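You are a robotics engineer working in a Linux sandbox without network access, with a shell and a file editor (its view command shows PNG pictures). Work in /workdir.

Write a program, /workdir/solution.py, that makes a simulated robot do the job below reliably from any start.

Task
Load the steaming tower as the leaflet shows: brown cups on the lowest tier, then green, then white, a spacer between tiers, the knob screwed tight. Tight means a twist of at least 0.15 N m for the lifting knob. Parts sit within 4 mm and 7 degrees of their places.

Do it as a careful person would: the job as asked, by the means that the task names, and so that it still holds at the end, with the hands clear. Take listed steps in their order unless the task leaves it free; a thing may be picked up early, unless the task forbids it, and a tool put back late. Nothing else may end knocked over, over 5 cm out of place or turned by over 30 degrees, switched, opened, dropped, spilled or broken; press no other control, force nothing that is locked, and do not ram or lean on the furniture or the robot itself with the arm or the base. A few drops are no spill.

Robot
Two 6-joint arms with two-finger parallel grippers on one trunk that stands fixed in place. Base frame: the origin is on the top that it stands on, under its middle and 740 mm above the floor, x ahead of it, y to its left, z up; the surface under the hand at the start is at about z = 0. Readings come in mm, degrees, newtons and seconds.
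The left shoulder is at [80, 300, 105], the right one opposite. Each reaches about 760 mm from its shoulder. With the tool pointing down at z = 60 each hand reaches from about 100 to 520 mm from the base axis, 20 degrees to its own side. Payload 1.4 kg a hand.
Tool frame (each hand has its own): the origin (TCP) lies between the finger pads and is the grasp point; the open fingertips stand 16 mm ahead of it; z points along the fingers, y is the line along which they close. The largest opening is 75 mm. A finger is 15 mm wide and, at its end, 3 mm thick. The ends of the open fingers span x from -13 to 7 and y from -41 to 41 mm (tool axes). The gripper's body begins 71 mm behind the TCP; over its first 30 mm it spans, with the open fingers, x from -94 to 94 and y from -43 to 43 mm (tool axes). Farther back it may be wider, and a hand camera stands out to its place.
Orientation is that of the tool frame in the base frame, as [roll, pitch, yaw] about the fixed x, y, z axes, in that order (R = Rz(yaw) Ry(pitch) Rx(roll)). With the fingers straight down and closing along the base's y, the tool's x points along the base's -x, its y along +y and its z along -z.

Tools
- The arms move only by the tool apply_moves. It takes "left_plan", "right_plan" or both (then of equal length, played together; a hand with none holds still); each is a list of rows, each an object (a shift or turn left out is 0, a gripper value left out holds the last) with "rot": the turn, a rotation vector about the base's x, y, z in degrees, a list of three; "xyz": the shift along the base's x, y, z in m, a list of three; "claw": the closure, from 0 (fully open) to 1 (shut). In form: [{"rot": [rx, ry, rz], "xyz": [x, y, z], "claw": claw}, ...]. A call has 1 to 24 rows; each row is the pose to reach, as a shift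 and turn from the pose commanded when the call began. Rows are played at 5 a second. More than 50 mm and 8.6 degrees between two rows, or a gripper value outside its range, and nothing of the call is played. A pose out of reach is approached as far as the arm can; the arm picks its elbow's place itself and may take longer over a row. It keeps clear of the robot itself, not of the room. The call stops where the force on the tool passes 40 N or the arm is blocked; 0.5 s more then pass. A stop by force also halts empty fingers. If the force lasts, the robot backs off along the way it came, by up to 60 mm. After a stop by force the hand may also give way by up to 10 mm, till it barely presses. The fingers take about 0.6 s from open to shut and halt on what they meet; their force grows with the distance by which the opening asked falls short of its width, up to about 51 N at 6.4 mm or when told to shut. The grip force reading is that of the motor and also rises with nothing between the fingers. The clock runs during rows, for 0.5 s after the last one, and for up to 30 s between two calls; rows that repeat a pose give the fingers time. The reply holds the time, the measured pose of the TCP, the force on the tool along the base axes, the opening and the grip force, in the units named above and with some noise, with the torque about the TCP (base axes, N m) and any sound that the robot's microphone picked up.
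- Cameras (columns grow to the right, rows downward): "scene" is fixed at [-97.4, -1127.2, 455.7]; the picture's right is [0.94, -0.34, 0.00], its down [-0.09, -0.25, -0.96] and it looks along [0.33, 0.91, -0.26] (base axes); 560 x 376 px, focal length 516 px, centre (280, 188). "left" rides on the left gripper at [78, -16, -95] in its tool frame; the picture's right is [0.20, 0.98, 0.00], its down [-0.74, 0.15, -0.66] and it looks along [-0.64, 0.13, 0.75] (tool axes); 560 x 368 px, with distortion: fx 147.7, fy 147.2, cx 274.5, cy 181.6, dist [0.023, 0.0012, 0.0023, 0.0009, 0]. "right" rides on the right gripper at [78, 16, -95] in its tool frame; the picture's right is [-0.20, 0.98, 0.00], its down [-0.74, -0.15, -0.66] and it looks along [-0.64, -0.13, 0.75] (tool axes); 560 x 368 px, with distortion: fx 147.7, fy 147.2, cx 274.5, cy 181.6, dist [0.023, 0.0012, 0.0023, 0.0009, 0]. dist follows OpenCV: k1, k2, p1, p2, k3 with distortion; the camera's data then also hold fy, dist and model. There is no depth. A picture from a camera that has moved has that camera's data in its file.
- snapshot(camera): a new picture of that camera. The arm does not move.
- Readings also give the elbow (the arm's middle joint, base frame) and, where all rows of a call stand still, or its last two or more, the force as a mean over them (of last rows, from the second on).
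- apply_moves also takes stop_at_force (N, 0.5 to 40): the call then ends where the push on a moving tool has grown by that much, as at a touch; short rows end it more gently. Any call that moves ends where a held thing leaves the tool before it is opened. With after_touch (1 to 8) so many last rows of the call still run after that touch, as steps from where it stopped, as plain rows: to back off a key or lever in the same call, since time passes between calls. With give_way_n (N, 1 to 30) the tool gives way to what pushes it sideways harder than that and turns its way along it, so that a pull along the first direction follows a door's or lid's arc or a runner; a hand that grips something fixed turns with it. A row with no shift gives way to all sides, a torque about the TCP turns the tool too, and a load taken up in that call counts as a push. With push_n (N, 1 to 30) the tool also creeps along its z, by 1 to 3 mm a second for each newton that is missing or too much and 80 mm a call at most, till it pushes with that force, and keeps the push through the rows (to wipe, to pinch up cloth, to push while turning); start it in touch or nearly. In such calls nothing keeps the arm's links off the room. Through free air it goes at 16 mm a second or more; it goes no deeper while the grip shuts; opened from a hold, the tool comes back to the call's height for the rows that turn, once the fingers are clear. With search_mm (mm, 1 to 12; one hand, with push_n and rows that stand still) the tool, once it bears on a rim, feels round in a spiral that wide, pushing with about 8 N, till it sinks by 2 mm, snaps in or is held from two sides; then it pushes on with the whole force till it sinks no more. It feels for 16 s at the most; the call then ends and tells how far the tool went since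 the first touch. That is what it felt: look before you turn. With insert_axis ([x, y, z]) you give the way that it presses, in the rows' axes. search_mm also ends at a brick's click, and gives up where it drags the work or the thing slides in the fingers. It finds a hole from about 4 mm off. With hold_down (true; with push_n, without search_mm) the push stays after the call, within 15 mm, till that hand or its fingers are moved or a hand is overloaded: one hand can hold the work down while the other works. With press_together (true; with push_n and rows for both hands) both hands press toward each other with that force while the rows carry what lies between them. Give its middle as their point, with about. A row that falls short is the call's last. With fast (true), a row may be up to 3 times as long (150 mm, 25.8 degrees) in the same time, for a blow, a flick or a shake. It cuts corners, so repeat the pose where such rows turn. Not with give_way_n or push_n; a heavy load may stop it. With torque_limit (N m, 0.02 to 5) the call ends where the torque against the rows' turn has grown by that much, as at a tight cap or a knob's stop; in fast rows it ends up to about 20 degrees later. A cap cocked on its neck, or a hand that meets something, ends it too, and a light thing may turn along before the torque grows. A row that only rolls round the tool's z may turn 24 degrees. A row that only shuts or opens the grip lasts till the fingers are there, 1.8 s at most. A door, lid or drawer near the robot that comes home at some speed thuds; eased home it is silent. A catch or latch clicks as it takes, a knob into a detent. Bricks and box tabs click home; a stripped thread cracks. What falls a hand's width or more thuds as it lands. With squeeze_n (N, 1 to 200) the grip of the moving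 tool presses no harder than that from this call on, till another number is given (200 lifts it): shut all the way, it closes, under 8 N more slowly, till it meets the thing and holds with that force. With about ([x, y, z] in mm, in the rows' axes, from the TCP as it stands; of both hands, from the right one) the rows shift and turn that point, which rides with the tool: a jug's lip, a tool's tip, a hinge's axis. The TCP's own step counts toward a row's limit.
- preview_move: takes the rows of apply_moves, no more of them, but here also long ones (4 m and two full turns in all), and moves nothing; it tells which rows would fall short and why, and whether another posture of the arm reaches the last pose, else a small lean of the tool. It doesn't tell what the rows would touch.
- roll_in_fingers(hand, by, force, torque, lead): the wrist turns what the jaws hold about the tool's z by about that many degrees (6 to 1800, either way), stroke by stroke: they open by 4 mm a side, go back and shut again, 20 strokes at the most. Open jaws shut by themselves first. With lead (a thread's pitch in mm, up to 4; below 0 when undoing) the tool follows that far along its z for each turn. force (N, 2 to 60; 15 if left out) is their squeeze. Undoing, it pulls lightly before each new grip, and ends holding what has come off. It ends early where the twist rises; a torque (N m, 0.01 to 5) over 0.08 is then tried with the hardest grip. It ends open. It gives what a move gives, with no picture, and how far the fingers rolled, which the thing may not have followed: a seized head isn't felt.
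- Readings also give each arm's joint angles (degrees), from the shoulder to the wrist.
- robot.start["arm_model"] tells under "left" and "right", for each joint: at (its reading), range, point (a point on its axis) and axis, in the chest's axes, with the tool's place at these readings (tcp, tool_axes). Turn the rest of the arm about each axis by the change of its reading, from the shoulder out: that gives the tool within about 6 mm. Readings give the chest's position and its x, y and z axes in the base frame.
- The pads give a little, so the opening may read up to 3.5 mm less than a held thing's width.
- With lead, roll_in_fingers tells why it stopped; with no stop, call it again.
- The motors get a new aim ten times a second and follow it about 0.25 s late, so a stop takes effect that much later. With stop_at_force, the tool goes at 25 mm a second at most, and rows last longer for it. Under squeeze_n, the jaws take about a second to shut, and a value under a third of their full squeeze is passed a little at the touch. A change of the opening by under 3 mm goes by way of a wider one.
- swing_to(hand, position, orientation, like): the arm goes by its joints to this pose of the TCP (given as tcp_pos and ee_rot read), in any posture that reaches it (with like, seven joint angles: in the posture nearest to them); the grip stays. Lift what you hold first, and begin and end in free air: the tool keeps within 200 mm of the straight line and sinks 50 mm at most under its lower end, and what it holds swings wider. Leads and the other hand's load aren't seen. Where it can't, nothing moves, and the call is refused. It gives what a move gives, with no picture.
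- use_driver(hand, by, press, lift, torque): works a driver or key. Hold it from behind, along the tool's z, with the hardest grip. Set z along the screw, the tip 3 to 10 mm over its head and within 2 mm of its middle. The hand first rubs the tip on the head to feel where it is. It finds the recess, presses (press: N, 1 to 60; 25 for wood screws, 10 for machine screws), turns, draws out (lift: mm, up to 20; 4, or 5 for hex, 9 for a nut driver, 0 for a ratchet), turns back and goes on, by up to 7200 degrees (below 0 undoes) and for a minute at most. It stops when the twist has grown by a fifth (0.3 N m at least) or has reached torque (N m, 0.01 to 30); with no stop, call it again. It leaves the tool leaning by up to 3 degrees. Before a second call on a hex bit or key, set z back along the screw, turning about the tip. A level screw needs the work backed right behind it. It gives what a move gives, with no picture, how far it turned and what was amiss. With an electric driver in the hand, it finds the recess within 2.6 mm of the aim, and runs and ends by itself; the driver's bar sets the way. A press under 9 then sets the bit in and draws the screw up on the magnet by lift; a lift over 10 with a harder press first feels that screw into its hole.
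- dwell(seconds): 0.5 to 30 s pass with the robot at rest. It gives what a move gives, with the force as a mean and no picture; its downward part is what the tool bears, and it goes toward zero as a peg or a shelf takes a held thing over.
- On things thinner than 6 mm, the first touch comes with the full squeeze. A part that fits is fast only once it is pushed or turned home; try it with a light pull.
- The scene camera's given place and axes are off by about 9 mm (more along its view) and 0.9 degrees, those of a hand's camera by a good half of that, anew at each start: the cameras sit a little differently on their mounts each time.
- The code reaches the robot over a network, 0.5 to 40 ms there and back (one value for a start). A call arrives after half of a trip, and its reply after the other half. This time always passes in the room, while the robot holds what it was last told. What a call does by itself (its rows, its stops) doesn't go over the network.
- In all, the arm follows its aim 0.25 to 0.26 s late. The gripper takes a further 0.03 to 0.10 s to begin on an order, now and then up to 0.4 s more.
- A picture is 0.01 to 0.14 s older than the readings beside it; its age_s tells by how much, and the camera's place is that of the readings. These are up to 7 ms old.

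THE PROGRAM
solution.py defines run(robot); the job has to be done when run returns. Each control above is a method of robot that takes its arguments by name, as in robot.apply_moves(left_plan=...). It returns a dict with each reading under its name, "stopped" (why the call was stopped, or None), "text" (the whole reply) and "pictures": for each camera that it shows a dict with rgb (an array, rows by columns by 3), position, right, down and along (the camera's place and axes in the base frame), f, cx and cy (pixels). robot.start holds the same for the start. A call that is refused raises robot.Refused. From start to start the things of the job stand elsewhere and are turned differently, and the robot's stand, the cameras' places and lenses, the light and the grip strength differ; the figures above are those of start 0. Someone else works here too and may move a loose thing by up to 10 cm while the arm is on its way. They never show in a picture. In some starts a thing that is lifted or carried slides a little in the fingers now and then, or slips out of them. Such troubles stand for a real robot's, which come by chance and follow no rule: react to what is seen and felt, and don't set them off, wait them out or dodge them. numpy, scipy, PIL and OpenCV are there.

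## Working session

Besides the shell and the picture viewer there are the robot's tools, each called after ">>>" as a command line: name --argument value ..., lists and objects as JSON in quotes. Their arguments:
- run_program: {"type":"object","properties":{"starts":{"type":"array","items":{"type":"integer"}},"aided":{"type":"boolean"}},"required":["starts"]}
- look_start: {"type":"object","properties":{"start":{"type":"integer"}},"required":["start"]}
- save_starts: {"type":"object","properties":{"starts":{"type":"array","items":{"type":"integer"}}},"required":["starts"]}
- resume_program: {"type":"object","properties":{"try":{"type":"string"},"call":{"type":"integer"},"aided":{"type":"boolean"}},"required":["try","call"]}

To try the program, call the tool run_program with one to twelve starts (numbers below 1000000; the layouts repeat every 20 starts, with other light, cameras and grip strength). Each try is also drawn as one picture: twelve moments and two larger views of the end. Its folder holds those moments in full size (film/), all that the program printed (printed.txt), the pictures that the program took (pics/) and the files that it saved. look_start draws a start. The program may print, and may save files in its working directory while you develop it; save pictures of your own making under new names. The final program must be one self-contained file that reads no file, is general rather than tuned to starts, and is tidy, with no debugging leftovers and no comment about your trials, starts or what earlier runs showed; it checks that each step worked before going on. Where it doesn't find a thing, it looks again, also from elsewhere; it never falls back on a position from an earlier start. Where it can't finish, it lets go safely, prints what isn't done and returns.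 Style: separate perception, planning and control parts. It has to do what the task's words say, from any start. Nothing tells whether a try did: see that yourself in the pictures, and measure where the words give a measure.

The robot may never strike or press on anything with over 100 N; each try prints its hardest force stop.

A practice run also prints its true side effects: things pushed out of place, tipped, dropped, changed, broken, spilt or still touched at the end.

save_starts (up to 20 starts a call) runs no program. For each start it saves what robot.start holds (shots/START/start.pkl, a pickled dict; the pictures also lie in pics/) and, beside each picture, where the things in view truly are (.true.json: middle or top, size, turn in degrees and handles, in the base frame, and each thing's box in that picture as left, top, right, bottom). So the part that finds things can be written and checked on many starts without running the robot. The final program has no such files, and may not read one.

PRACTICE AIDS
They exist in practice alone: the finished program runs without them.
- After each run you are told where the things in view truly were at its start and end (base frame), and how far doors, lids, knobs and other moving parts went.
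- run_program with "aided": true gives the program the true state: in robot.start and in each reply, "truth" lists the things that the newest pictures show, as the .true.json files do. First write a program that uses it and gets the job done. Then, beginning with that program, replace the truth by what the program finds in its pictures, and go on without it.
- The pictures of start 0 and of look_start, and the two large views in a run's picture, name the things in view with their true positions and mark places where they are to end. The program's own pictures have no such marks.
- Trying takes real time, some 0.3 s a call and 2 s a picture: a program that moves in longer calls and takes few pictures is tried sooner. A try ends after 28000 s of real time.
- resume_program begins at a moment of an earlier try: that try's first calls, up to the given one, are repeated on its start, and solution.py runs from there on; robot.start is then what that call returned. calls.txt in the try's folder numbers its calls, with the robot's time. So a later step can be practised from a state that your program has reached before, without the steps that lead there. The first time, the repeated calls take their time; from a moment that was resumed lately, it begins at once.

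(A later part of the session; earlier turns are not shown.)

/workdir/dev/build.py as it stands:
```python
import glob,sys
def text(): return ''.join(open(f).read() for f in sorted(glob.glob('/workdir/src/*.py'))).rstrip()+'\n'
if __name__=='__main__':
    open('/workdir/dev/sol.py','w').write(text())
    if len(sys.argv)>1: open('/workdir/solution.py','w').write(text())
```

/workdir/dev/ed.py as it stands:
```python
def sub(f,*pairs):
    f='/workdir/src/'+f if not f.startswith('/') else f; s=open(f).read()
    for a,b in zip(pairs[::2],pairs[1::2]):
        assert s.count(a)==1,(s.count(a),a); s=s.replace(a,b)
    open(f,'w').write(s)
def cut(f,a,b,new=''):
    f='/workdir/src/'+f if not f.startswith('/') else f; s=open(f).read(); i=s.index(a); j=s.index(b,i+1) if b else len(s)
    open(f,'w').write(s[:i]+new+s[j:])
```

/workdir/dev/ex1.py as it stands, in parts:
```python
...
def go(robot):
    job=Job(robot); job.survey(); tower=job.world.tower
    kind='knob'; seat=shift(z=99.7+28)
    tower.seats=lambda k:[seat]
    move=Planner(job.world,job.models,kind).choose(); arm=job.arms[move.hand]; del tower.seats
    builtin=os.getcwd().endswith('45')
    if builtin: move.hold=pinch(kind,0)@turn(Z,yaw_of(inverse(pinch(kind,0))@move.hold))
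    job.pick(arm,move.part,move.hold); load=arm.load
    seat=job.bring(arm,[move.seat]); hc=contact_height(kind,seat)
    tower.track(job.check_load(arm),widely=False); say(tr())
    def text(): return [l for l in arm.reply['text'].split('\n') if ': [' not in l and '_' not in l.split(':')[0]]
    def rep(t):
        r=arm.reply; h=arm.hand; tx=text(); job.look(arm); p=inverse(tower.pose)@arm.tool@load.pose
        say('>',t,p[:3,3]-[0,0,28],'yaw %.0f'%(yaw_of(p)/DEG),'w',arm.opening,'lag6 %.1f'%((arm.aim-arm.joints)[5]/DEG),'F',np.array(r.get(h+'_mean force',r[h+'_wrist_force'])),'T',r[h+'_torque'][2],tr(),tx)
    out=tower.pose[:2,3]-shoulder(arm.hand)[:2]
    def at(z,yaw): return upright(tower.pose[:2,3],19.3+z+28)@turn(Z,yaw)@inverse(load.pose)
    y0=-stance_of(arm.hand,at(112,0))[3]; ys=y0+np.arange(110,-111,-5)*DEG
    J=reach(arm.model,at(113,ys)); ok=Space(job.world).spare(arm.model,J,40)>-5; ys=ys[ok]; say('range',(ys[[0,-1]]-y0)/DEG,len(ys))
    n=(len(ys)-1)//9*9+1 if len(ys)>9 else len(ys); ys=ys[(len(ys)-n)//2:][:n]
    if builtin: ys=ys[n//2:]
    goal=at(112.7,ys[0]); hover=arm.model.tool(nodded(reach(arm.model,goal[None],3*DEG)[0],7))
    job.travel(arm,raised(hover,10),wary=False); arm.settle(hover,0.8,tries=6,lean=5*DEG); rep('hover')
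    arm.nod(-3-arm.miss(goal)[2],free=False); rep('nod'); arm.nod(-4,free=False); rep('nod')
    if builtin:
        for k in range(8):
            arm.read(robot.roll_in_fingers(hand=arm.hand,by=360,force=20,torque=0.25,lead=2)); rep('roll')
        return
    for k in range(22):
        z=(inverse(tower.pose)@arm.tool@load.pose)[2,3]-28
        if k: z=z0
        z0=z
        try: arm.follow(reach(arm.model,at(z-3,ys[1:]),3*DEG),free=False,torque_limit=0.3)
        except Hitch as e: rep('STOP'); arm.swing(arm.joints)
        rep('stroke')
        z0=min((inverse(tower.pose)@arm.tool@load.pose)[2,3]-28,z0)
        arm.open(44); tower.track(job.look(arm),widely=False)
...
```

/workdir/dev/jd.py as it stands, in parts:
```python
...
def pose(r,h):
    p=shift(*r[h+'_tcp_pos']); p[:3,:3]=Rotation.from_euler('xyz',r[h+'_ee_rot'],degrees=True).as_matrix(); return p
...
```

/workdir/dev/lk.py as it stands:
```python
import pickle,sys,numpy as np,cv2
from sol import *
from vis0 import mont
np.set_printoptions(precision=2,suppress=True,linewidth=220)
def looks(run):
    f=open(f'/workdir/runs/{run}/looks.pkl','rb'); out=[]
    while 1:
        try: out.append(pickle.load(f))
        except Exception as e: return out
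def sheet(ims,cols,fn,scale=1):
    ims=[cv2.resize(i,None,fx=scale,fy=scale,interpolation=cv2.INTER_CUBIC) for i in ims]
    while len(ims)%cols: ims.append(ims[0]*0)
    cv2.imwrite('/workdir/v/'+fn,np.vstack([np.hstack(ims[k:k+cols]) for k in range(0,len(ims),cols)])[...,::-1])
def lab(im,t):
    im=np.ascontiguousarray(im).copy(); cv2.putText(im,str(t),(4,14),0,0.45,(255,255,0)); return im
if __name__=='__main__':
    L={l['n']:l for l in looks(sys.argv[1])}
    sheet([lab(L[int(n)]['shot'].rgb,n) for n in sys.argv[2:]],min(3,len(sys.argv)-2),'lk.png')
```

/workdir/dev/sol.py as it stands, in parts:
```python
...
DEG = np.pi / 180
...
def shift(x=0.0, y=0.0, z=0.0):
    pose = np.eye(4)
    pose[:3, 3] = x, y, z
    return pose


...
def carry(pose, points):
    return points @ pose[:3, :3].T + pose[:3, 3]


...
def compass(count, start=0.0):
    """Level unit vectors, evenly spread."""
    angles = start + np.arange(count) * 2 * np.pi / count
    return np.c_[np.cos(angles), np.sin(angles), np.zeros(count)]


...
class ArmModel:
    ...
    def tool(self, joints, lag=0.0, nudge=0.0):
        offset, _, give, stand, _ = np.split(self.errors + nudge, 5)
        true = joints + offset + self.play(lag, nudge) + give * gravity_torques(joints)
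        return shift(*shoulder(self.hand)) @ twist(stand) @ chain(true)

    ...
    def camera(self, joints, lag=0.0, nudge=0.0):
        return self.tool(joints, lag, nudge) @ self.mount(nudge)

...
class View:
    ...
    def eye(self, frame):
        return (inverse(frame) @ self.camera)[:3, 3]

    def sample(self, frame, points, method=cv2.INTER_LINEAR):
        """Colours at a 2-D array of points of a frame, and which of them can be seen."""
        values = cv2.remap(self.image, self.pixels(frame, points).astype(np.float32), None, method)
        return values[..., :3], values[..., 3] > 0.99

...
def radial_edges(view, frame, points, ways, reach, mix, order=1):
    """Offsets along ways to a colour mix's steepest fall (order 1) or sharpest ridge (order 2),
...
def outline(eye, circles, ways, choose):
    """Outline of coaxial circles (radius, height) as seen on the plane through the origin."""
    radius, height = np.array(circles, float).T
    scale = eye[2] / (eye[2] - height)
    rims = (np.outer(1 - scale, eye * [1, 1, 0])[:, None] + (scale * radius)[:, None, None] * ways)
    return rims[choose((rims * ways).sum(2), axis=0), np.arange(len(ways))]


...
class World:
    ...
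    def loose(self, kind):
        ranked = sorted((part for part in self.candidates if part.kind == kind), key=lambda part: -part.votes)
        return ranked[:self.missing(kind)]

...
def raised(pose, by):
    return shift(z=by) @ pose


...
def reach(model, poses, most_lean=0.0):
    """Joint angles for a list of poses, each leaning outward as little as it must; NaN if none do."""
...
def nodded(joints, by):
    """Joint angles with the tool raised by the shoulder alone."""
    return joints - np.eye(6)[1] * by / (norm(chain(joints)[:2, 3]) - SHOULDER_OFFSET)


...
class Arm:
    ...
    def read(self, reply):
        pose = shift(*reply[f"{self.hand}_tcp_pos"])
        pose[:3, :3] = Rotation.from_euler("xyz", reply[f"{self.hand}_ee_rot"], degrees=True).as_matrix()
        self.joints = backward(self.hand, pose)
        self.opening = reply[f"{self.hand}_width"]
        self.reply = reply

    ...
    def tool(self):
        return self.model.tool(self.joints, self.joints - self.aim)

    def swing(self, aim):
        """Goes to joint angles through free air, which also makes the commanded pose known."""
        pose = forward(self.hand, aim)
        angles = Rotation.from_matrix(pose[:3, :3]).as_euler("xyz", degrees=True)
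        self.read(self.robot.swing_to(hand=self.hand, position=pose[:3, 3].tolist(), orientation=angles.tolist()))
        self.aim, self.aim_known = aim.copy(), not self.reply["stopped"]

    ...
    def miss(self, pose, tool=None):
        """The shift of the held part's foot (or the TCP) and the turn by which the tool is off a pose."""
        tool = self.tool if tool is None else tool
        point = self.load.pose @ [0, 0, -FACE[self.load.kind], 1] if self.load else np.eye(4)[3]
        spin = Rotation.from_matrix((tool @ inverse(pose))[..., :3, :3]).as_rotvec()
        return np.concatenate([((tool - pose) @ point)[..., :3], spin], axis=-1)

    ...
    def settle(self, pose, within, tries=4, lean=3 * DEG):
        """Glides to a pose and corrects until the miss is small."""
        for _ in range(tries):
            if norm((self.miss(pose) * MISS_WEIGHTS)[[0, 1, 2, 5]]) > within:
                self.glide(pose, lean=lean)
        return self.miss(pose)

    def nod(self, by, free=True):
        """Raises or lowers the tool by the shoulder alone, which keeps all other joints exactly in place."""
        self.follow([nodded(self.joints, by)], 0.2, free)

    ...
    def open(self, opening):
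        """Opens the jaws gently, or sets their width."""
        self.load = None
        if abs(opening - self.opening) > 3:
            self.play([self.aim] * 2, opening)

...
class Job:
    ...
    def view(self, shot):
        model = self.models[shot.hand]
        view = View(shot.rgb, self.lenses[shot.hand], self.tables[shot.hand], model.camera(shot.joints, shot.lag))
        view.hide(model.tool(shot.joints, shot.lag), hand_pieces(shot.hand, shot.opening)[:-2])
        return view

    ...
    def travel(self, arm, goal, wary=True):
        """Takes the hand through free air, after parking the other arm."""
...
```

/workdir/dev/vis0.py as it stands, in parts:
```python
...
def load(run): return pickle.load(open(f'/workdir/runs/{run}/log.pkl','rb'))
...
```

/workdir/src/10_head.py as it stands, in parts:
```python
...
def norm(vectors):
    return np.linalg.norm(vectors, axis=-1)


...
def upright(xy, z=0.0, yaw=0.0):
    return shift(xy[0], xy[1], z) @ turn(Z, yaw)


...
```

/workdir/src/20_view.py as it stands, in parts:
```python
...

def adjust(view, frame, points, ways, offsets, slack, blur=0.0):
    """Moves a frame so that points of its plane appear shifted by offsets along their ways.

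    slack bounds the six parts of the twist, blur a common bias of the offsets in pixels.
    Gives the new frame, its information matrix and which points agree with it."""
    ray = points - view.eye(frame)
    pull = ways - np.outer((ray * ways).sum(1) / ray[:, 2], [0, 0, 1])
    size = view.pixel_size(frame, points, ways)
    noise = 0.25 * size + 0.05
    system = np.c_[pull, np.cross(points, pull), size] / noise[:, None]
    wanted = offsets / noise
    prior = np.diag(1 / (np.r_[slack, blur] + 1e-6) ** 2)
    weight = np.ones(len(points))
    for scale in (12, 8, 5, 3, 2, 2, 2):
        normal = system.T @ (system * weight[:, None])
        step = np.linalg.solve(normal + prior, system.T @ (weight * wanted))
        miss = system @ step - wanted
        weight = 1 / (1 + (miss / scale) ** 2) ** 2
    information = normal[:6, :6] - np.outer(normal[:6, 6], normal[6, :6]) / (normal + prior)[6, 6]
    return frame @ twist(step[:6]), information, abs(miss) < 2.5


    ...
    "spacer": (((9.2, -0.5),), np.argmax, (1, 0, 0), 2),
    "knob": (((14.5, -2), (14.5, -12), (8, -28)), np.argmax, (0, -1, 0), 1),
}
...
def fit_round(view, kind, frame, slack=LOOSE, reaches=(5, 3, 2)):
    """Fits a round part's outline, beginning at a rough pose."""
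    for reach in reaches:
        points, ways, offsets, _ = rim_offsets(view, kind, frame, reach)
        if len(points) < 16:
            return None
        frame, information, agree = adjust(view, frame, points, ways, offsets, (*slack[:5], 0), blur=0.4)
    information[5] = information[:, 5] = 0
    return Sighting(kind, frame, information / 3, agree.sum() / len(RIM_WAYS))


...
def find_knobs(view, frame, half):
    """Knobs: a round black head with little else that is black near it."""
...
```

>>> run_program --starts '[44,45,65]' --aided true

```text
start 44: the program ran to its end; ended at 477 s after 227 calls; force stops 0; side effects: none; picture: runs/011_start44/film.png
truly, at the start (base frame, mm): tower base middle [331.0, -53.0, 66.0], turned -93.0 degrees; bean cake cup middle [335.0, -367.0, 13.0], turned 145.0 degrees; bean cake cup middle [143.0, -109.0, 13.0], turned -54.0 degrees; bean cake cup middle [508.0, -284.0, 13.0], turned 7.0 degrees; bean cake cup middle [423.0, -283.0, 13.0], turned -113.0 degrees; tier spacer middle [206.0, 73.0, 13.0], turned -64.0 degrees; cup tier middle [380.0, 152.0, 9.0], turned -101.0 degrees; pandan cake cup middle [166.0, -354.0, 13.0], turned -8.0 degrees; pandan cake cup middle [499.0, -197.0, 13.0], turned -27.0 degrees; pandan cake cup middle [338.0, -280.0, 13.0], turned 99.0 degrees; pandan cake cup middle [588.0, -354.0, 13.0], turned 84.0 degrees; tier spacer middle [138.0, 98.0, 13.0], turned -103.0 degrees; cup tier middle [299.0, 384.0, 9.0], turned -139.0 degrees; shrimp cake cup middle [484.0, -383.0, 13.0], turned -89.0 degrees; shrimp cake cup middle [296.0, -194.0, 13.0], turned 60.0 degrees; shrimp cake cup middle [201.0, -200.0, 13.0], turned -66.0 degrees
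truly, at the end (base frame, mm): tower base middle [346.0, -21.0, 66.0], turned -93.0 degrees; bean cake cup middle [143.0, -109.0, 13.0], turned -54.0 degrees; bean cake cup middle [508.0, -284.0, 13.0], turned 7.0 degrees; tier spacer middle [206.0, 73.0, 13.0], turned -64.0 degrees; cup tier middle [380.0, 152.0, 9.0], turned -101.0 degrees; pandan cake cup middle [166.0, -354.0, 13.0], turned -8.0 degrees; pandan cake cup middle [338.0, -280.0, 13.0], turned 99.0 degrees; pandan cake cup middle [588.0, -354.0, 13.0], turned 84.0 degrees; tier spacer middle [138.0, 98.0, 13.0], turned -103.0 degrees; cup tier middle [299.0, 384.0, 9.0], turned -139.0 degrees; shrimp cake cup middle [484.0, -383.0, 13.0], turned -89.0 degrees; shrimp cake cup middle [296.0, -194.0, 13.0], turned 60.0 degrees; shrimp cake cup middle [201.0, -200.0, 13.0], turned -66.0 degrees; shrimp cake cup middle [399.0, -199.0, 13.0], turned -168.0 degrees; lifting knob middle [391.0, -28.0, 14.0], turned 154.0 degrees; folded orange t-shirt middle [266.0, 705.0, 31.0], turned -89.0 degrees

start 45: the program ran to its end; ended at 108 s after 62 calls; force stops 0; side effects: none; picture: runs/011_start45/film.png
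truly, at the start (base frame, mm): tower base middle [329.0, 152.0, 66.0], turned -87.0 degrees; bean cake cup middle [335.0, -204.0, 13.0], turned 153.0 degrees; bean cake cup middle [142.0, 51.0, 13.0], turned -118.0 degrees; bean cake cup middle [514.0, -86.0, 13.0], turned 166.0 degrees; bean cake cup middle [417.0, -82.0, 13.0], turned -121.0 degrees; tier spacer middle [185.0, 269.0, 13.0], turned -127.0 degrees; cup tier middle [438.0, 350.0, 9.0], turned -78.0 degrees; pandan cake cup middle [135.0, -175.0, 13.0], turned 15.0 degrees; pandan cake cup middle [499.0, 3.0, 13.0], turned -27.0 degrees; pandan cake cup middle [336.0, -84.0, 13.0], turned 96.0 degrees; pandan cake cup middle [502.0, -195.0, 13.0], turned 66.0 degrees; tier spacer middle [297.0, 292.0, 13.0], turned -99.0 degrees; cup tier middle [206.0, 516.0, 9.0], turned -107.0 degrees; shrimp cake cup middle [417.0, -165.0, 13.0], turned -74.0 degrees; shrimp cake cup middle [336.0, 5.0, 13.0], turned -21.0 degrees; shrimp cake cup middle [132.0, -68.0, 13.0], turned -69.0 degrees
truly, at the end (base frame, mm): tower base middle [329.0, 152.0, 66.0], turned -87.0 degrees; bean cake cup middle [335.0, -204.0, 13.0], turned 153.0 degrees; bean cake cup middle [142.0, 51.0, 13.0], turned -118.0 degrees; bean cake cup middle [514.0, -86.0, 13.0], turned 166.0 degrees; bean cake cup middle [417.0, -82.0, 13.0], turned -121.0 degrees; tier spacer middle [185.0, 269.0, 13.0], turned -127.0 degrees; cup tier middle [438.0, 350.0, 9.0], turned -78.0 degrees; pandan cake cup middle [135.0, -175.0, 13.0], turned 15.0 degrees; pandan cake cup middle [499.0, 3.0, 13.0], turned -27.0 degrees; pandan cake cup middle [336.0, -84.0, 13.0], turned 96.0 degrees; pandan cake cup middle [502.0, -195.0, 13.0], turned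 66.0 degrees; tier spacer middle [297.0, 292.0, 13.0], turned -99.0 degrees; cup tier middle [206.0, 516.0, 9.0], turned -107.0 degrees; shrimp cake cup middle [417.0, -165.0, 13.0], turned -74.0 degrees; shrimp cake cup middle [336.0, 5.0, 13.0], turned -21.0 degrees; shrimp cake cup middle [132.0, -68.0, 13.0], turned -69.0 degrees

start 65: the program ran to its end; ended at 107 s after 62 calls; force stops 0; side effects: none; picture: runs/011_start65/film.png
truly, at the start (base frame, mm): tower base middle [329.0, 152.0, 66.0], turned -87.0 degrees; bean cake cup middle [335.0, -204.0, 13.0], turned 153.0 degrees; bean cake cup middle [142.0, 51.0, 13.0], turned -118.0 degrees; bean cake cup middle [514.0, -86.0, 13.0], turned 166.0 degrees; bean cake cup middle [417.0, -82.0, 13.0], turned -121.0 degrees; cup tier middle [438.0, 350.0, 9.0], turned -78.0 degrees; pandan cake cup middle [135.0, -175.0, 13.0], turned 15.0 degrees; pandan cake cup middle [499.0, 3.0, 13.0], turned -27.0 degrees; pandan cake cup middle [336.0, -84.0, 13.0], turned 96.0 degrees; pandan cake cup middle [502.0, -195.0, 13.0], turned 66.0 degrees; tier spacer middle [297.0, 292.0, 13.0], turned -99.0 degrees; cup tier middle [206.0, 516.0, 9.0], turned -107.0 degrees; shrimp cake cup middle [417.0, -165.0, 13.0], turned -74.0 degrees; shrimp cake cup middle [336.0, 5.0, 13.0], turned -21.0 degrees; shrimp cake cup middle [132.0, -68.0, 13.0], turned -69.0 degrees; shrimp cake cup middle [416.0, 0.0, 13.0], turned 170.0 degrees
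truly, at the end (base frame, mm): tower base middle [329.0, 152.0, 66.0], turned -87.0 degrees; bean cake cup middle [335.0, -204.0, 13.0], turned 153.0 degrees; bean cake cup middle [142.0, 51.0, 13.0], turned -118.0 degrees; bean cake cup middle [514.0, -86.0, 13.0], turned 166.0 degrees; bean cake cup middle [417.0, -82.0, 13.0], turned -121.0 degrees; tier spacer middle [185.0, 269.0, 13.0], turned -127.0 degrees; cup tier middle [438.0, 350.0, 9.0], turned -78.0 degrees; pandan cake cup middle [135.0, -175.0, 13.0], turned 15.0 degrees; pandan cake cup middle [499.0, 3.0, 13.0], turned -27.0 degrees; pandan cake cup middle [336.0, -84.0, 13.0], turned 96.0 degrees; pandan cake cup middle [502.0, -195.0, 13.0], turned 66.0 degrees; tier spacer middle [297.0, 292.0, 13.0], turned -99.0 degrees; cup tier middle [206.0, 516.0, 9.0], turned -107.0 degrees; shrimp cake cup middle [417.0, -165.0, 13.0], turned -74.0 degrees; shrimp cake cup middle [336.0, 5.0, 13.0], turned -21.0 degrees; shrimp cake cup middle [132.0, -68.0, 13.0], turned -69.0 degrees
```

```bash
cd /workdir/runs; for s in 45 65 44; do echo == $s; grep -v "glide\|track" 011_start$s/log.txt | sed 's/\.0\b//g' | cut -c1-330 | head -36; done
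```

```text
== 45
[58 84] tower [329.4 150.6  19.3   0.    0.    2.6] {'brown cup': 4, 'green cup': 4, 'white cup': 4, 'spacer': 2, 'tier': 2, 'knob': 1, 'base': 0}
[58 84] PLAN knob left cost 2 [492.3 186.4] tilt 5 seat [  0.    0.  127.7] spot None
[62 108] HITCH in confirm the knob is not where it was
Traceback (most recent call last):
  File "/workdir/dev/ex1.py", line 7, in run
    try: go(robot)
         ~~^^^^^^^
  File "/workdir/dev/ex1.py", line 17, in go
    job.pick(arm,move.part,move.hold); load=arm.load
    ~~~~~~~~^^^^^^^^^^^^^^^^^^^^^^^^^
  File "/workdir/dev/wrap.py", line 24, in g
    try: r=f(*a,**k)
           ~^^^^^^^^
  File "/workdir/dev/sol.py", line 1552, in pick
    self.confirm(arm, part)
    ~~~~~~~~~~~~^^^^^^^^^^^
  File "/workdir/dev/wrap.py", line 24, in g
    try: r=f(*a,**k)
           ~^^^^^^^^
  File "/workdir/dev/sol.py", line 1540, in confirm
    raise Hitch(f"the {part.kind} is not where it was")
sol.Hitch: the knob is not where it was
== 65
[58 84] tower [329.8 152.1  19.3   0.    0.    2.6] {'brown cup': 4, 'green cup': 4, 'white cup': 4, 'spacer': 2, 'tier': 2, 'knob': 1, 'base': 0}
[58 84] PLAN knob left cost 2 [492.3 186.4] tilt 5 seat [  0.    0.  127.7] spot None
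[62 107] HITCH in confirm the knob is not where it was
Traceback (most recent call last):
  File "/workdir/dev/ex1.py", line 7, in run
    try: go(robot)
         ~~^^^^^^^
  File "/workdir/dev/ex1.py", line 17, in go
    job.pick(arm,move.part,move.hold); load=arm.load
    ~~~~~~~~^^^^^^^^^^^^^^^^^^^^^^^^^
  File "/workdir/dev/wrap.py", line 24, in g
    try: r=f(*a,**k)
           ~^^^^^^^^
  File "/workdir/dev/sol.py", line 1552, in pick
    self.confirm(arm, part)
    ~~~~~~~~~~~~^^^^^^^^^^^
  File "/workdir/dev/wrap.py", line 24, in g
    try: r=f(*a,**k)
           ~^^^^^^^^
  File "/workdir/dev/sol.py", line 1540, in confirm
    raise Hitch(f"the {part.kind} is not where it was")
sol.Hitch: the knob is not where it was
== 44
[58 83] tower [331.2 -52.7  19.3   0.    0.   -3.3] {'brown cup': 4, 'green cup': 4, 'white cup': 4, 'spacer': 2, 'tier': 2, 'knob': 1, 'base': 0}
[58 83] PLAN knob right cost 4 [487.  -87.7] tilt 25 seat [  0.    0.  127.7] spot None
[70 114]   closed 29 26.6
[72 116]   hold [-7.2  0.6 -1.9] d [ 1.   0.6 -0.4] [0. 0. 0.] w 29
[74 119]   hold [-7.2  0.4 -1.9] d [-0.  -0.2  0. ] [0. 0. 0.] w 29
[76 121]   hold [-7.1  0.5 -1.9] d [ 0.2  0.1 -0.1] [0. 0. 0.] w 29
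[76 121] [('tower', [331, -53, 66], -93)]
[76 121] range [ 75. -80.] 32
[80 127] > hover [ -0.9   0.1 119.6] yaw 96 w 29 lag6 -0.9 F [1.  0.8 0.1] T -0.05 [('tower', [331, -53, 66], -93)] []
[82 129] > nod [ -0.1   0.9 112.8] yaw 96 w 29 lag6 -0.5 F [-0.4 -0.3  1.8] T 0.01 [('tower', [331, -53, 66], -93)] []
[84 130] > nod [ -0.1   1.  112.8] yaw 96 w 29 lag6 -0.4 F [-0.7 -0.3  2.9] T 0.02 [('tower', [331, -53, 66], -93)] []
[86 135] > stroke [  2.6   1.4 113.4] yaw -39 w 29 lag6 1 F [-1.4 -3.1 -1.4] T 0.09 [('tower', [331, -53, 66], -93)] []
[87 136] SOUND heard: thud
[90 145]   closed 0 45.3
[90 145]    z 112.79240053508863 [  0.3   1.5 113.4]
[92 150] > stroke [ -0.5   1.  110.9] yaw -39 w 0 lag6 1 F [-2.3 -3.3 -2.5] T 0.04 [('tower', [331, -53, 66], -93)] []
[97 161]   closed 0 3.2
[97 161]    z 110.85615383328673 [ -0.8  -0.5 111.2]
[99 166] > stroke [  0.3  -0.1 108.2] yaw -39 w 0 lag6 0.8 F [-1.9 -3.3 -2.2] T 0.02 [('tower', [331, -53, 66], -93)] []
[104 178]   closed 0 18
[104 178]    z 108.20366476559852 [  1.2  -0.6 108.8]
[106 183] > stroke [ -0.2   0.4 105.6] yaw -39 w 0 lag6 1 F [-1.8 -3.3 -2.3] T 0.05 [('tower', [331, -53, 66], -93)] []
[110 194]   closed 0 5.2
[110 194]    z 105.55465075341255 [ -1.    0.3 105.4]
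[112 199] > stroke [ -0.1   0.4 105.1] yaw -39 w 0 lag6 1 F [-2.1 -3.4 -1.1] T 0.06 [('tower', [331, -53, 66], -93)] []
[118 211]   closed 0 12.2
[118 211]    z 105.06243768182279 [ -1.   -1.8 104.4]
[120 216] > stroke [ -2.2  -1.1 105. ] yaw -39 w 0 lag6 0.8 F [-2.6 -2.9 -0.2] T 0.03 [('tower', [331, -53, 66], -93)] []
[124 226]   closed 0.3 9.5
[124 226]    z 104.95569393527799 [  0.1   0.8 106.8]
[126 231] > stroke [ -0.4   0.4 105.1] yaw -39 w 0.3 lag6 1.1 F [-2.3 -2.8 -0.5] T 0.04 [('tower', [332, -52, 66], -93)] []
[130 241]   closed 0 0
[130 241]    z 104.95569393527799 [  0.2   0.2 106.3]
[132 246] > stroke [ -1.1  -0.  105.2] yaw -39 w 0 lag6 1.1 F [-2.4 -3.3 -0.5] T 0.01 [('tower', [332, -52, 66], -93)] []
[136 256]   closed 0 20.1
[136 256]    z 104.95569393527799 [ -0.6   0.5 105.6]
```

```bash
cd /workdir/dev; cat >> lk.py <<'E'
def zoom(v,T,size=70,n=280,gain=150,gamma=1.0):
    c=v.camera[:3,3]; z=(T-c)/norm(T-c); x=np.cross(z,[0,0,1]); x/=norm(x); y=np.cross(z,x)
    g=np.linspace(-size/2,size/2,n); rgb,seen=v.sample(np.eye(4),T+g[None,:,None]*x+g[:,None,None]*y,cv2.INTER_CUBIC)
    im=np.ascontiguousarray(np.clip(np.maximum(rgb,0)**gamma*gain,0,255).astype(np.uint8))
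    def px(P):
        r=P-c; r=r/(r@z)[...,None]*norm(T-c); return (np.stack([r@x,r@y],-1)/size+.5)*(n-1)
    return im,px
def dots(im,P,c=(255,0,0)):
    for p in np.reshape(P,(-1,2)): cv2.circle(im,tuple((p*16).astype(int)),12,c,-1,cv2.LINE_AA,4)
E
python - <<'E'
s=open('lk.py').read(); i=s.index("if __name__"); j=s.index("def zoom"); open('lk.py','w').write(s[:i]+s[j:]+s[i:j])
E
cat > k1.py <<'E'
from lk import *
ims=[]
for run in ('011_start44','011_start45','011_start65'):
    for l in looks(run)[:11]:
        j=l['job']; v=j.view(l['shot']); a=j.arms[l['shot'].hand]
        T=(a.tool@a.load.pose if a.load else j.world.loose('knob')[0].pose if j.world.loose('knob') else a.tool)[:3,3]-[0,0,14]
        im,px=zoom(v,T,gain=220,gamma=0.6); ims.append(lab(im,'%d el%.0f'%(l['n'],np.arcsin((v.camera[2,3]-T[2])/norm(v.camera[:3,3]-T))/DEG)))
        print(l['n'],T,[x for x in l['truth'] if 'knob' in x['name']])
sheet(ims,5,'k.png')
E
python k1.py
```

```text
61 [486.99 -87.65  14.  ] []
63 [487.8  -86.69  14.  ] []
69 [486.71 -86.71  14.  ] []
72 [487.04 -87.1   56.31] []
74 [332.34 -53.93 171.51] []
76 [330.82 -52.52 151.81] []
80 [330.54 -51.92 152.85] []
82 [331.41 -51.19 146.1 ] []
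84 [331.39 -51.08 146.09] []
86 [334.09 -50.79 146.69] []
88 [326.69 -50.44 139.76] []
62 [492.25 186.35  14.  ] []
62 [492.27 186.37  14.  ] []
```

View /workdir/v/k.png

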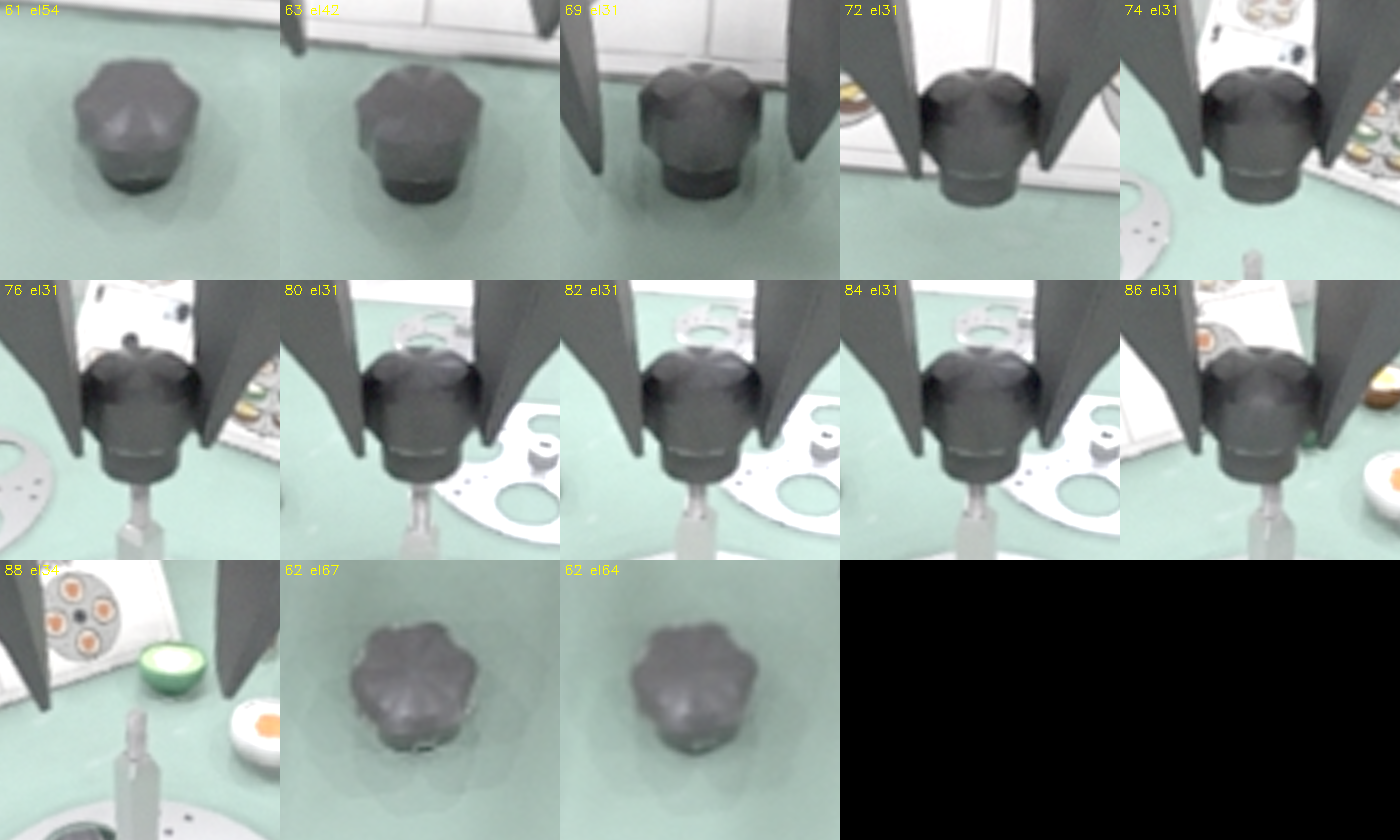

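```bash
cd /workdir/dev; cat > k2.py <<'E'
from lk import *
import sol
C0=np.array([(8,0),(13.5,-4),(14.8,-8),(14.5,-15),(11.5,-21),(9.8,-28)],float)
V=[]
for run,ns in (('011_start44',(61,63,69)),('011_start44',(72,74,80)),('011_start45',(62,)),('011_start65',(62,))):
    G=[]
    for l in looks(run):
        if l['n'] in ns:
            j=l['job']; v=j.view(l['shot']); a=j.arms[l['shot'].hand]
            G.append((v,a.tool@(G[0][2] if G else a.load.pose) if a.load else (G[0][1] if G else j.world.loose('knob')[0].pose),a.load and a.load.pose))
    V.append(G)
ways=compass(72); x=np.r_[C0[:,0],np.zeros(12)]
def un(x): return np.c_[x[:6],C0[:,1]],x[6:].reshape(-1,3)
for it,reach_ in enumerate((4,3,2,2)):
    C,d=un(x); E=[]
    for G,dd in zip(V,d):
        for v,f,_ in G:
            p=outline(v.eye(f@shift(*dd)),C,ways,np.argmax); o,ok,_=radial_edges(v,f@shift(*dd),p,ways,reach_,(0,-1,0),1); E.append((dd+p+ways*o[:,None],ok))
    def res(x):
        C,d=un(x); r=[];k=0
        for G,dd in zip(V,d):
            for v,f,_ in G:
                e=v.eye(f@shift(*dd)); p=outline(e,C,ways,np.argmax); P,ok=E[k]; k+=1; P=P-dd; P=e+(P-e)*(e[2]/(e[2]-P[:,2]))[:,None]; r+=list(((P-p)*ways).sum(1)[ok])
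        return np.r_[r,d[:,2]*2,(x[:6]-C0[:,0])*.3]
    s=least_squares(res,x,loss='soft_l1',f_scale=0.7); x=s.x; print(x,np.median(abs(s.fun)))
C,d=un(x); ims=[]
for G,dd in zip(V,d):
    for v,f,_ in G:
        f=f@shift(*dd); im,px=zoom(v,f[:3,3]-[0,0,14],50,gain=220,gamma=.6); dots(im,px(carry(f,outline(v.eye(f),C,ways[::2],np.argmax)))); ims.append(im); print(f[:3,3])
sheet(ims,4,'k.png')
E
python k2.py; grep -o '"name": "lifting knob"[^}]*' ../shots/4/pics/*scene*.true.json ../shots/5/pics/*scene*.true.json | cut -c1-200; grep -h -A5 'lifting knob' ../shots/[45]/pics/*.true.json | tr -d ' \n'
```

```text
[ 5.6  14.6  14.07 13.43 11.5  10.45  2.43  1.18  0.12 -4.94 -0.38  4.6   1.33 -0.92  0.16  1.24 -0.93  0.21] 0.37829057579976966
[ 8.26 15.09 14.85 13.6  11.5  10.8   2.41  1.23  0.53 -2.18 -0.04  2.76  1.37 -1.19  0.01  1.31 -1.15 -0.  ] 0.295854084618778
[10.35 15.05 14.78 14.02 11.5  10.72  2.42  1.23  0.38 -0.15  0.25  1.04  1.55 -1.06  0.04  1.54 -1.1   0.  ] 0.2689036315330675
[10.87 15.04 14.7  13.85 11.5  10.59  1.49  1.09  1.16 -0.09  0.4   0.81  1.42 -1.07  0.07  1.37 -1.05  0.05] 0.3100791083581151
[488.48 -86.57  29.16]
[488.48 -86.57  29.16]
[488.48 -86.57  29.16]
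[486.95 -86.7   71.13]
[333.26 -53.36 186.32]
[330.24 -50.72 167.67]
[493.67 185.29  28.07]
[493.64 185.33  28.05]
```

View /workdir/v/k.png

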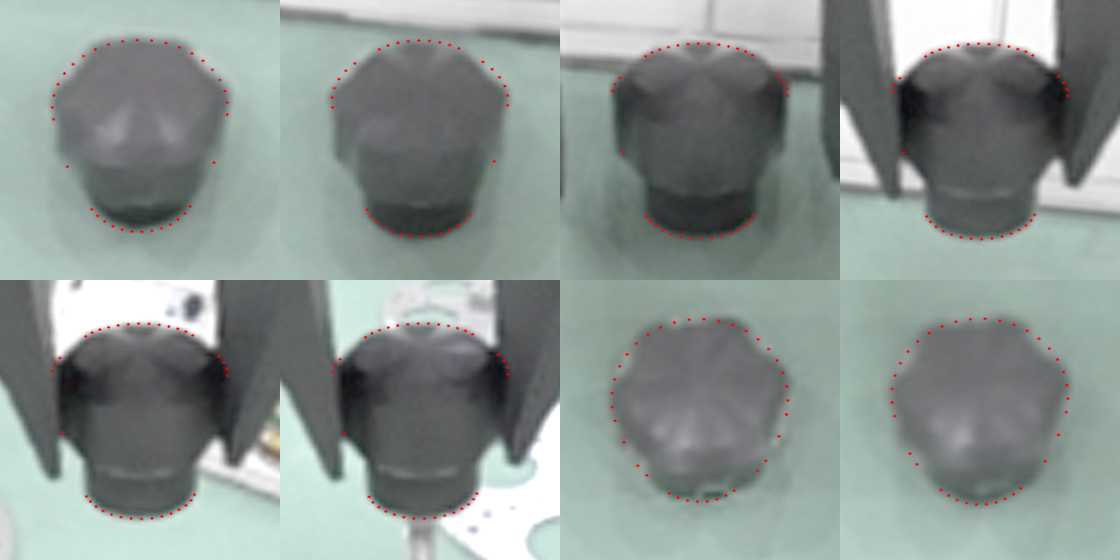

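```bash
cd /workdir/dev; python - <<'E'
from ed import *
sub('20_view.py','(((14.5, -2), (14.5, -12), (8, -28))','(((10.2, 0), (14.7, -4), (14, -14), (10.2, -28))',
'def adjust(view, frame, points, ways, offsets, slack, blur=0.0):','def adjust(view, frame, points, ways, offsets, slack, blur=0.0, roughness=0.05):',
'noise = 0.25 * size + 0.05','noise = 0.25 * size + roughness',
'''offsets, (*slack[:5], 0), blur=0.4)''','''offsets, (*slack[:5], 0), blur=0.4,
                                           roughness=0.3 if kind == "knob" else 0.05)''')
s=open('ex1.py').read()
a=s.index("    goal=at(112.7"); b=s.index("    if builtin:\n        for k")
s=s[:a]+'''    true=at(112.7,ys[0]); job.travel(arm,raised(true,17),wary=False)
    pts=[(0,0,0),*(1.2*compass(4)),*(2.4*compass(6))]
    for k,p in enumerate(pts+pts[:1]):
        goal=shift(*p)@true; hover=arm.model.tool(nodded(reach(arm.model,goal[None],3*DEG)[0],6))
        arm.settle(hover,0.8,tries=5,lean=5*DEG)
        arm.nod(-8-arm.miss(goal)[2],free=False); rep('peck')
        if k==len(pts) or (k>len(pts) and arm.miss(goal)[2]<-2): break
        if arm.miss(goal)[2]<-2 and not builtin: break
        arm.nod(7-arm.miss(goal)[2],free=False)
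    arm.nod(-8,free=False); rep('push')
    if arm.miss(goal)[2]>-2:
        arm.read(robot.apply_moves(**{arm.hand+'_plan':[{}]*2},push_n=5,search_mm=4,insert_axis=[0,0,-1])); rep('search'); arm.swing(arm.joints)
'''+s[b:]
s=s.replace("lead=2)); rep('roll')","lead=2)); t=arm.reply['text']; rep('roll')\n            if 'thud' in t or arm.reply['stopped']: break").replace('for k in range(8)','for k in range(5)').replace('range(22)','range(14)')
s+="        if arm.opening<20: return\n"
open('ex1.py','w').write(s)
E
python build.py; python - <<'E'
from lk import *
for run in ('011_start44','011_start45','011_start65'):
    for l in looks(run)[:2]:
        j=l['job']; v=j.view(l['shot']); print([(s.pose[:3,3],s.share) for s in find_knobs(v,upright(j.arms[l['shot'].hand].tool[:2,3],28),300)])
E
```

```text
[(array([489.82, -86.47,  28.  ]), np.float64(1.0))]
[(array([488.9 , -86.28,  28.  ]), np.float64(1.0))]
[(array([493.66, 185.37,  28.  ]), np.float64(0.9166666666666666))]
[(array([493.75, 185.4 ,  28.  ]), np.float64(0.8958333333333334))]
```

>>> run_program --starts '[44,45,65]' --aided true

```text
start 44: the program ran to its end; ended at 335 s after 176 calls; force stops 0; side effects: tower knob is still touched; picture: runs/012_start44/film.png
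truly, at the start (base frame, mm): tower base middle [331.0, -53.0, 66.0], turned -93.0 degrees; bean cake cup middle [335.0, -367.0, 13.0], turned 145.0 degrees; bean cake cup middle [143.0, -109.0, 13.0], turned -54.0 degrees; bean cake cup middle [508.0, -284.0, 13.0], turned 7.0 degrees; bean cake cup middle [423.0, -283.0, 13.0], turned -113.0 degrees; tier spacer middle [206.0, 73.0, 13.0], turned -64.0 degrees; cup tier middle [380.0, 152.0, 9.0], turned -101.0 degrees; pandan cake cup middle [166.0, -354.0, 13.0], turned -8.0 degrees; pandan cake cup middle [499.0, -197.0, 13.0], turned -27.0 degrees; pandan cake cup middle [338.0, -280.0, 13.0], turned 99.0 degrees; pandan cake cup middle [588.0, -354.0, 13.0], turned 84.0 degrees; tier spacer middle [138.0, 98.0, 13.0], turned -103.0 degrees; cup tier middle [299.0, 384.0, 9.0], turned -139.0 degrees; shrimp cake cup middle [484.0, -383.0, 13.0], turned -89.0 degrees; shrimp cake cup middle [296.0, -194.0, 13.0], turned 60.0 degrees; shrimp cake cup middle [201.0, -200.0, 13.0], turned -66.0 degrees
truly, at the end (base frame, mm): tower base middle [347.0, -48.0, 66.0], turned -111.0 degrees; bean cake cup middle [143.0, -109.0, 13.0], turned -54.0 degrees; tier spacer middle [206.0, 73.0, 13.0], turned -64.0 degrees; cup tier middle [380.0, 152.0, 9.0], turned -101.0 degrees; pandan cake cup middle [338.0, -280.0, 13.0], turned 99.0 degrees; pandan cake cup middle [588.0, -354.0, 13.0], turned 84.0 degrees; tier spacer middle [138.0, 98.0, 13.0], turned -103.0 degrees; cup tier middle [299.0, 384.0, 9.0], turned -139.0 degrees; shrimp cake cup middle [484.0, -383.0, 13.0], turned -89.0 degrees; shrimp cake cup middle [296.0, -194.0, 13.0], turned 60.0 degrees; shrimp cake cup middle [201.0, -200.0, 13.0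], turned -66.0 degrees; shrimp cake cup middle [399.0, -199.0, 13.0], turned -168.0 degrees; lifting knob middle [347.0, -48.0, 134.0], turned -104.0 degrees; folded orange t-shirt middle [266.0, 705.0, 31.0], turned -89.0 degrees; tower leaflet middle [637.0, -30.0, 133.0], turned -90.0 degrees; folded orange t-shirt middle [258.0, 697.0, 10.0], turned -91.0 degrees

start 45: the program ran to its end; ended at 400 s after 155 calls; force stops 0; side effects: tower knob is still touched; picture: runs/012_start45/film.png
truly, at the start (base frame, mm): tower base middle [329.0, 152.0, 66.0], turned -87.0 degrees; bean cake cup middle [335.0, -204.0, 13.0], turned 153.0 degrees; bean cake cup middle [142.0, 51.0, 13.0], turned -118.0 degrees; bean cake cup middle [514.0, -86.0, 13.0], turned 166.0 degrees; bean cake cup middle [417.0, -82.0, 13.0], turned -121.0 degrees; tier spacer middle [185.0, 269.0, 13.0], turned -127.0 degrees; cup tier middle [438.0, 350.0, 9.0], turned -78.0 degrees; pandan cake cup middle [135.0, -175.0, 13.0], turned 15.0 degrees; pandan cake cup middle [499.0, 3.0, 13.0], turned -27.0 degrees; pandan cake cup middle [336.0, -84.0, 13.0], turned 96.0 degrees; pandan cake cup middle [502.0, -195.0, 13.0], turned 66.0 degrees; tier spacer middle [297.0, 292.0, 13.0], turned -99.0 degrees; cup tier middle [206.0, 516.0, 9.0], turned -107.0 degrees; shrimp cake cup middle [417.0, -165.0, 13.0], turned -74.0 degrees; shrimp cake cup middle [336.0, 5.0, 13.0], turned -21.0 degrees; shrimp cake cup middle [132.0, -68.0, 13.0], turned -69.0 degrees
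truly, at the end (base frame, mm): tower base middle [370.0, 138.0, 66.0], turned -105.0 degrees; bean cake cup middle [335.0, -204.0, 13.0], turned 153.0 degrees; bean cake cup middle [142.0, 51.0, 13.0], turned -118.0 degrees; bean cake cup middle [514.0, -86.0, 13.0], turned 166.0 degrees; bean cake cup middle [417.0, -82.0, 13.0], turned -121.0 degrees; tier spacer middle [185.0, 269.0, 13.0], turned -127.0 degrees; cup tier middle [438.0, 350.0, 9.0], turned -78.0 degrees; pandan cake cup middle [135.0, -175.0, 13.0], turned 15.0 degrees; pandan cake cup middle [499.0, 3.0, 13.0], turned -27.0 degrees; pandan cake cup middle [336.0, -84.0, 13.0], turned 96.0 degrees; pandan cake cup middle [502.0, -195.0, 13.0], turned 66.0 degrees; tier spacer middle [297.0, 292.0, 13.0], turned -99.0 degrees; cup tier middle [206.0, 516.0, 9.0], turned -107.0 degrees; shrimp cake cup middle [417.0, -165.0, 13.0], turned -74.0 degrees; shrimp cake cup middle [336.0, 5.0, 13.0], turned -21.0 degrees; shrimp cake cup middle [132.0, -68.0, 13.0], turned -69.0 degrees

start 65: the program ran to its end; ended at 411 s after 205 calls; force stops 0; side effects: tower knob is still touched; picture: runs/012_start65/film.png
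truly, at the start (base frame, mm): tower base middle [329.0, 152.0, 66.0], turned -87.0 degrees; bean cake cup middle [335.0, -204.0, 13.0], turned 153.0 degrees; bean cake cup middle [142.0, 51.0, 13.0], turned -118.0 degrees; bean cake cup middle [514.0, -86.0, 13.0], turned 166.0 degrees; bean cake cup middle [417.0, -82.0, 13.0], turned -121.0 degrees; cup tier middle [438.0, 350.0, 9.0], turned -78.0 degrees; pandan cake cup middle [135.0, -175.0, 13.0], turned 15.0 degrees; pandan cake cup middle [499.0, 3.0, 13.0], turned -27.0 degrees; pandan cake cup middle [336.0, -84.0, 13.0], turned 96.0 degrees; pandan cake cup middle [502.0, -195.0, 13.0], turned 66.0 degrees; tier spacer middle [297.0, 292.0, 13.0], turned -99.0 degrees; cup tier middle [206.0, 516.0, 9.0], turned -107.0 degrees; shrimp cake cup middle [417.0, -165.0, 13.0], turned -74.0 degrees; shrimp cake cup middle [336.0, 5.0, 13.0], turned -21.0 degrees; shrimp cake cup middle [132.0, -68.0, 13.0], turned -69.0 degrees; shrimp cake cup middle [416.0, 0.0, 13.0], turned 170.0 degrees
truly, at the end (base frame, mm): tower base middle [323.0, 162.0, 66.0], turned -91.0 degrees; bean cake cup middle [335.0, -204.0, 13.0], turned 153.0 degrees; bean cake cup middle [142.0, 51.0, 13.0], turned -118.0 degrees; bean cake cup middle [514.0, -86.0, 13.0], turned 166.0 degrees; bean cake cup middle [417.0, -82.0, 13.0], turned -121.0 degrees; tier spacer middle [185.0, 269.0, 13.0], turned -127.0 degrees; cup tier middle [438.0, 350.0, 9.0], turned -78.0 degrees; pandan cake cup middle [135.0, -175.0, 13.0], turned 15.0 degrees; pandan cake cup middle [499.0, 3.0, 13.0], turned -27.0 degrees; pandan cake cup middle [336.0, -84.0, 13.0], turned 96.0 degrees; pandan cake cup middle [502.0, -195.0, 13.0], turned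 66.0 degrees; tier spacer middle [297.0, 292.0, 13.0], turned -99.0 degrees; cup tier middle [206.0, 516.0, 9.0], turned -107.0 degrees; shrimp cake cup middle [417.0, -165.0, 13.0], turned -74.0 degrees; shrimp cake cup middle [336.0, 5.0, 13.0], turned -21.0 degrees; shrimp cake cup middle [132.0, -68.0, 13.0], turned -69.0 degrees
```

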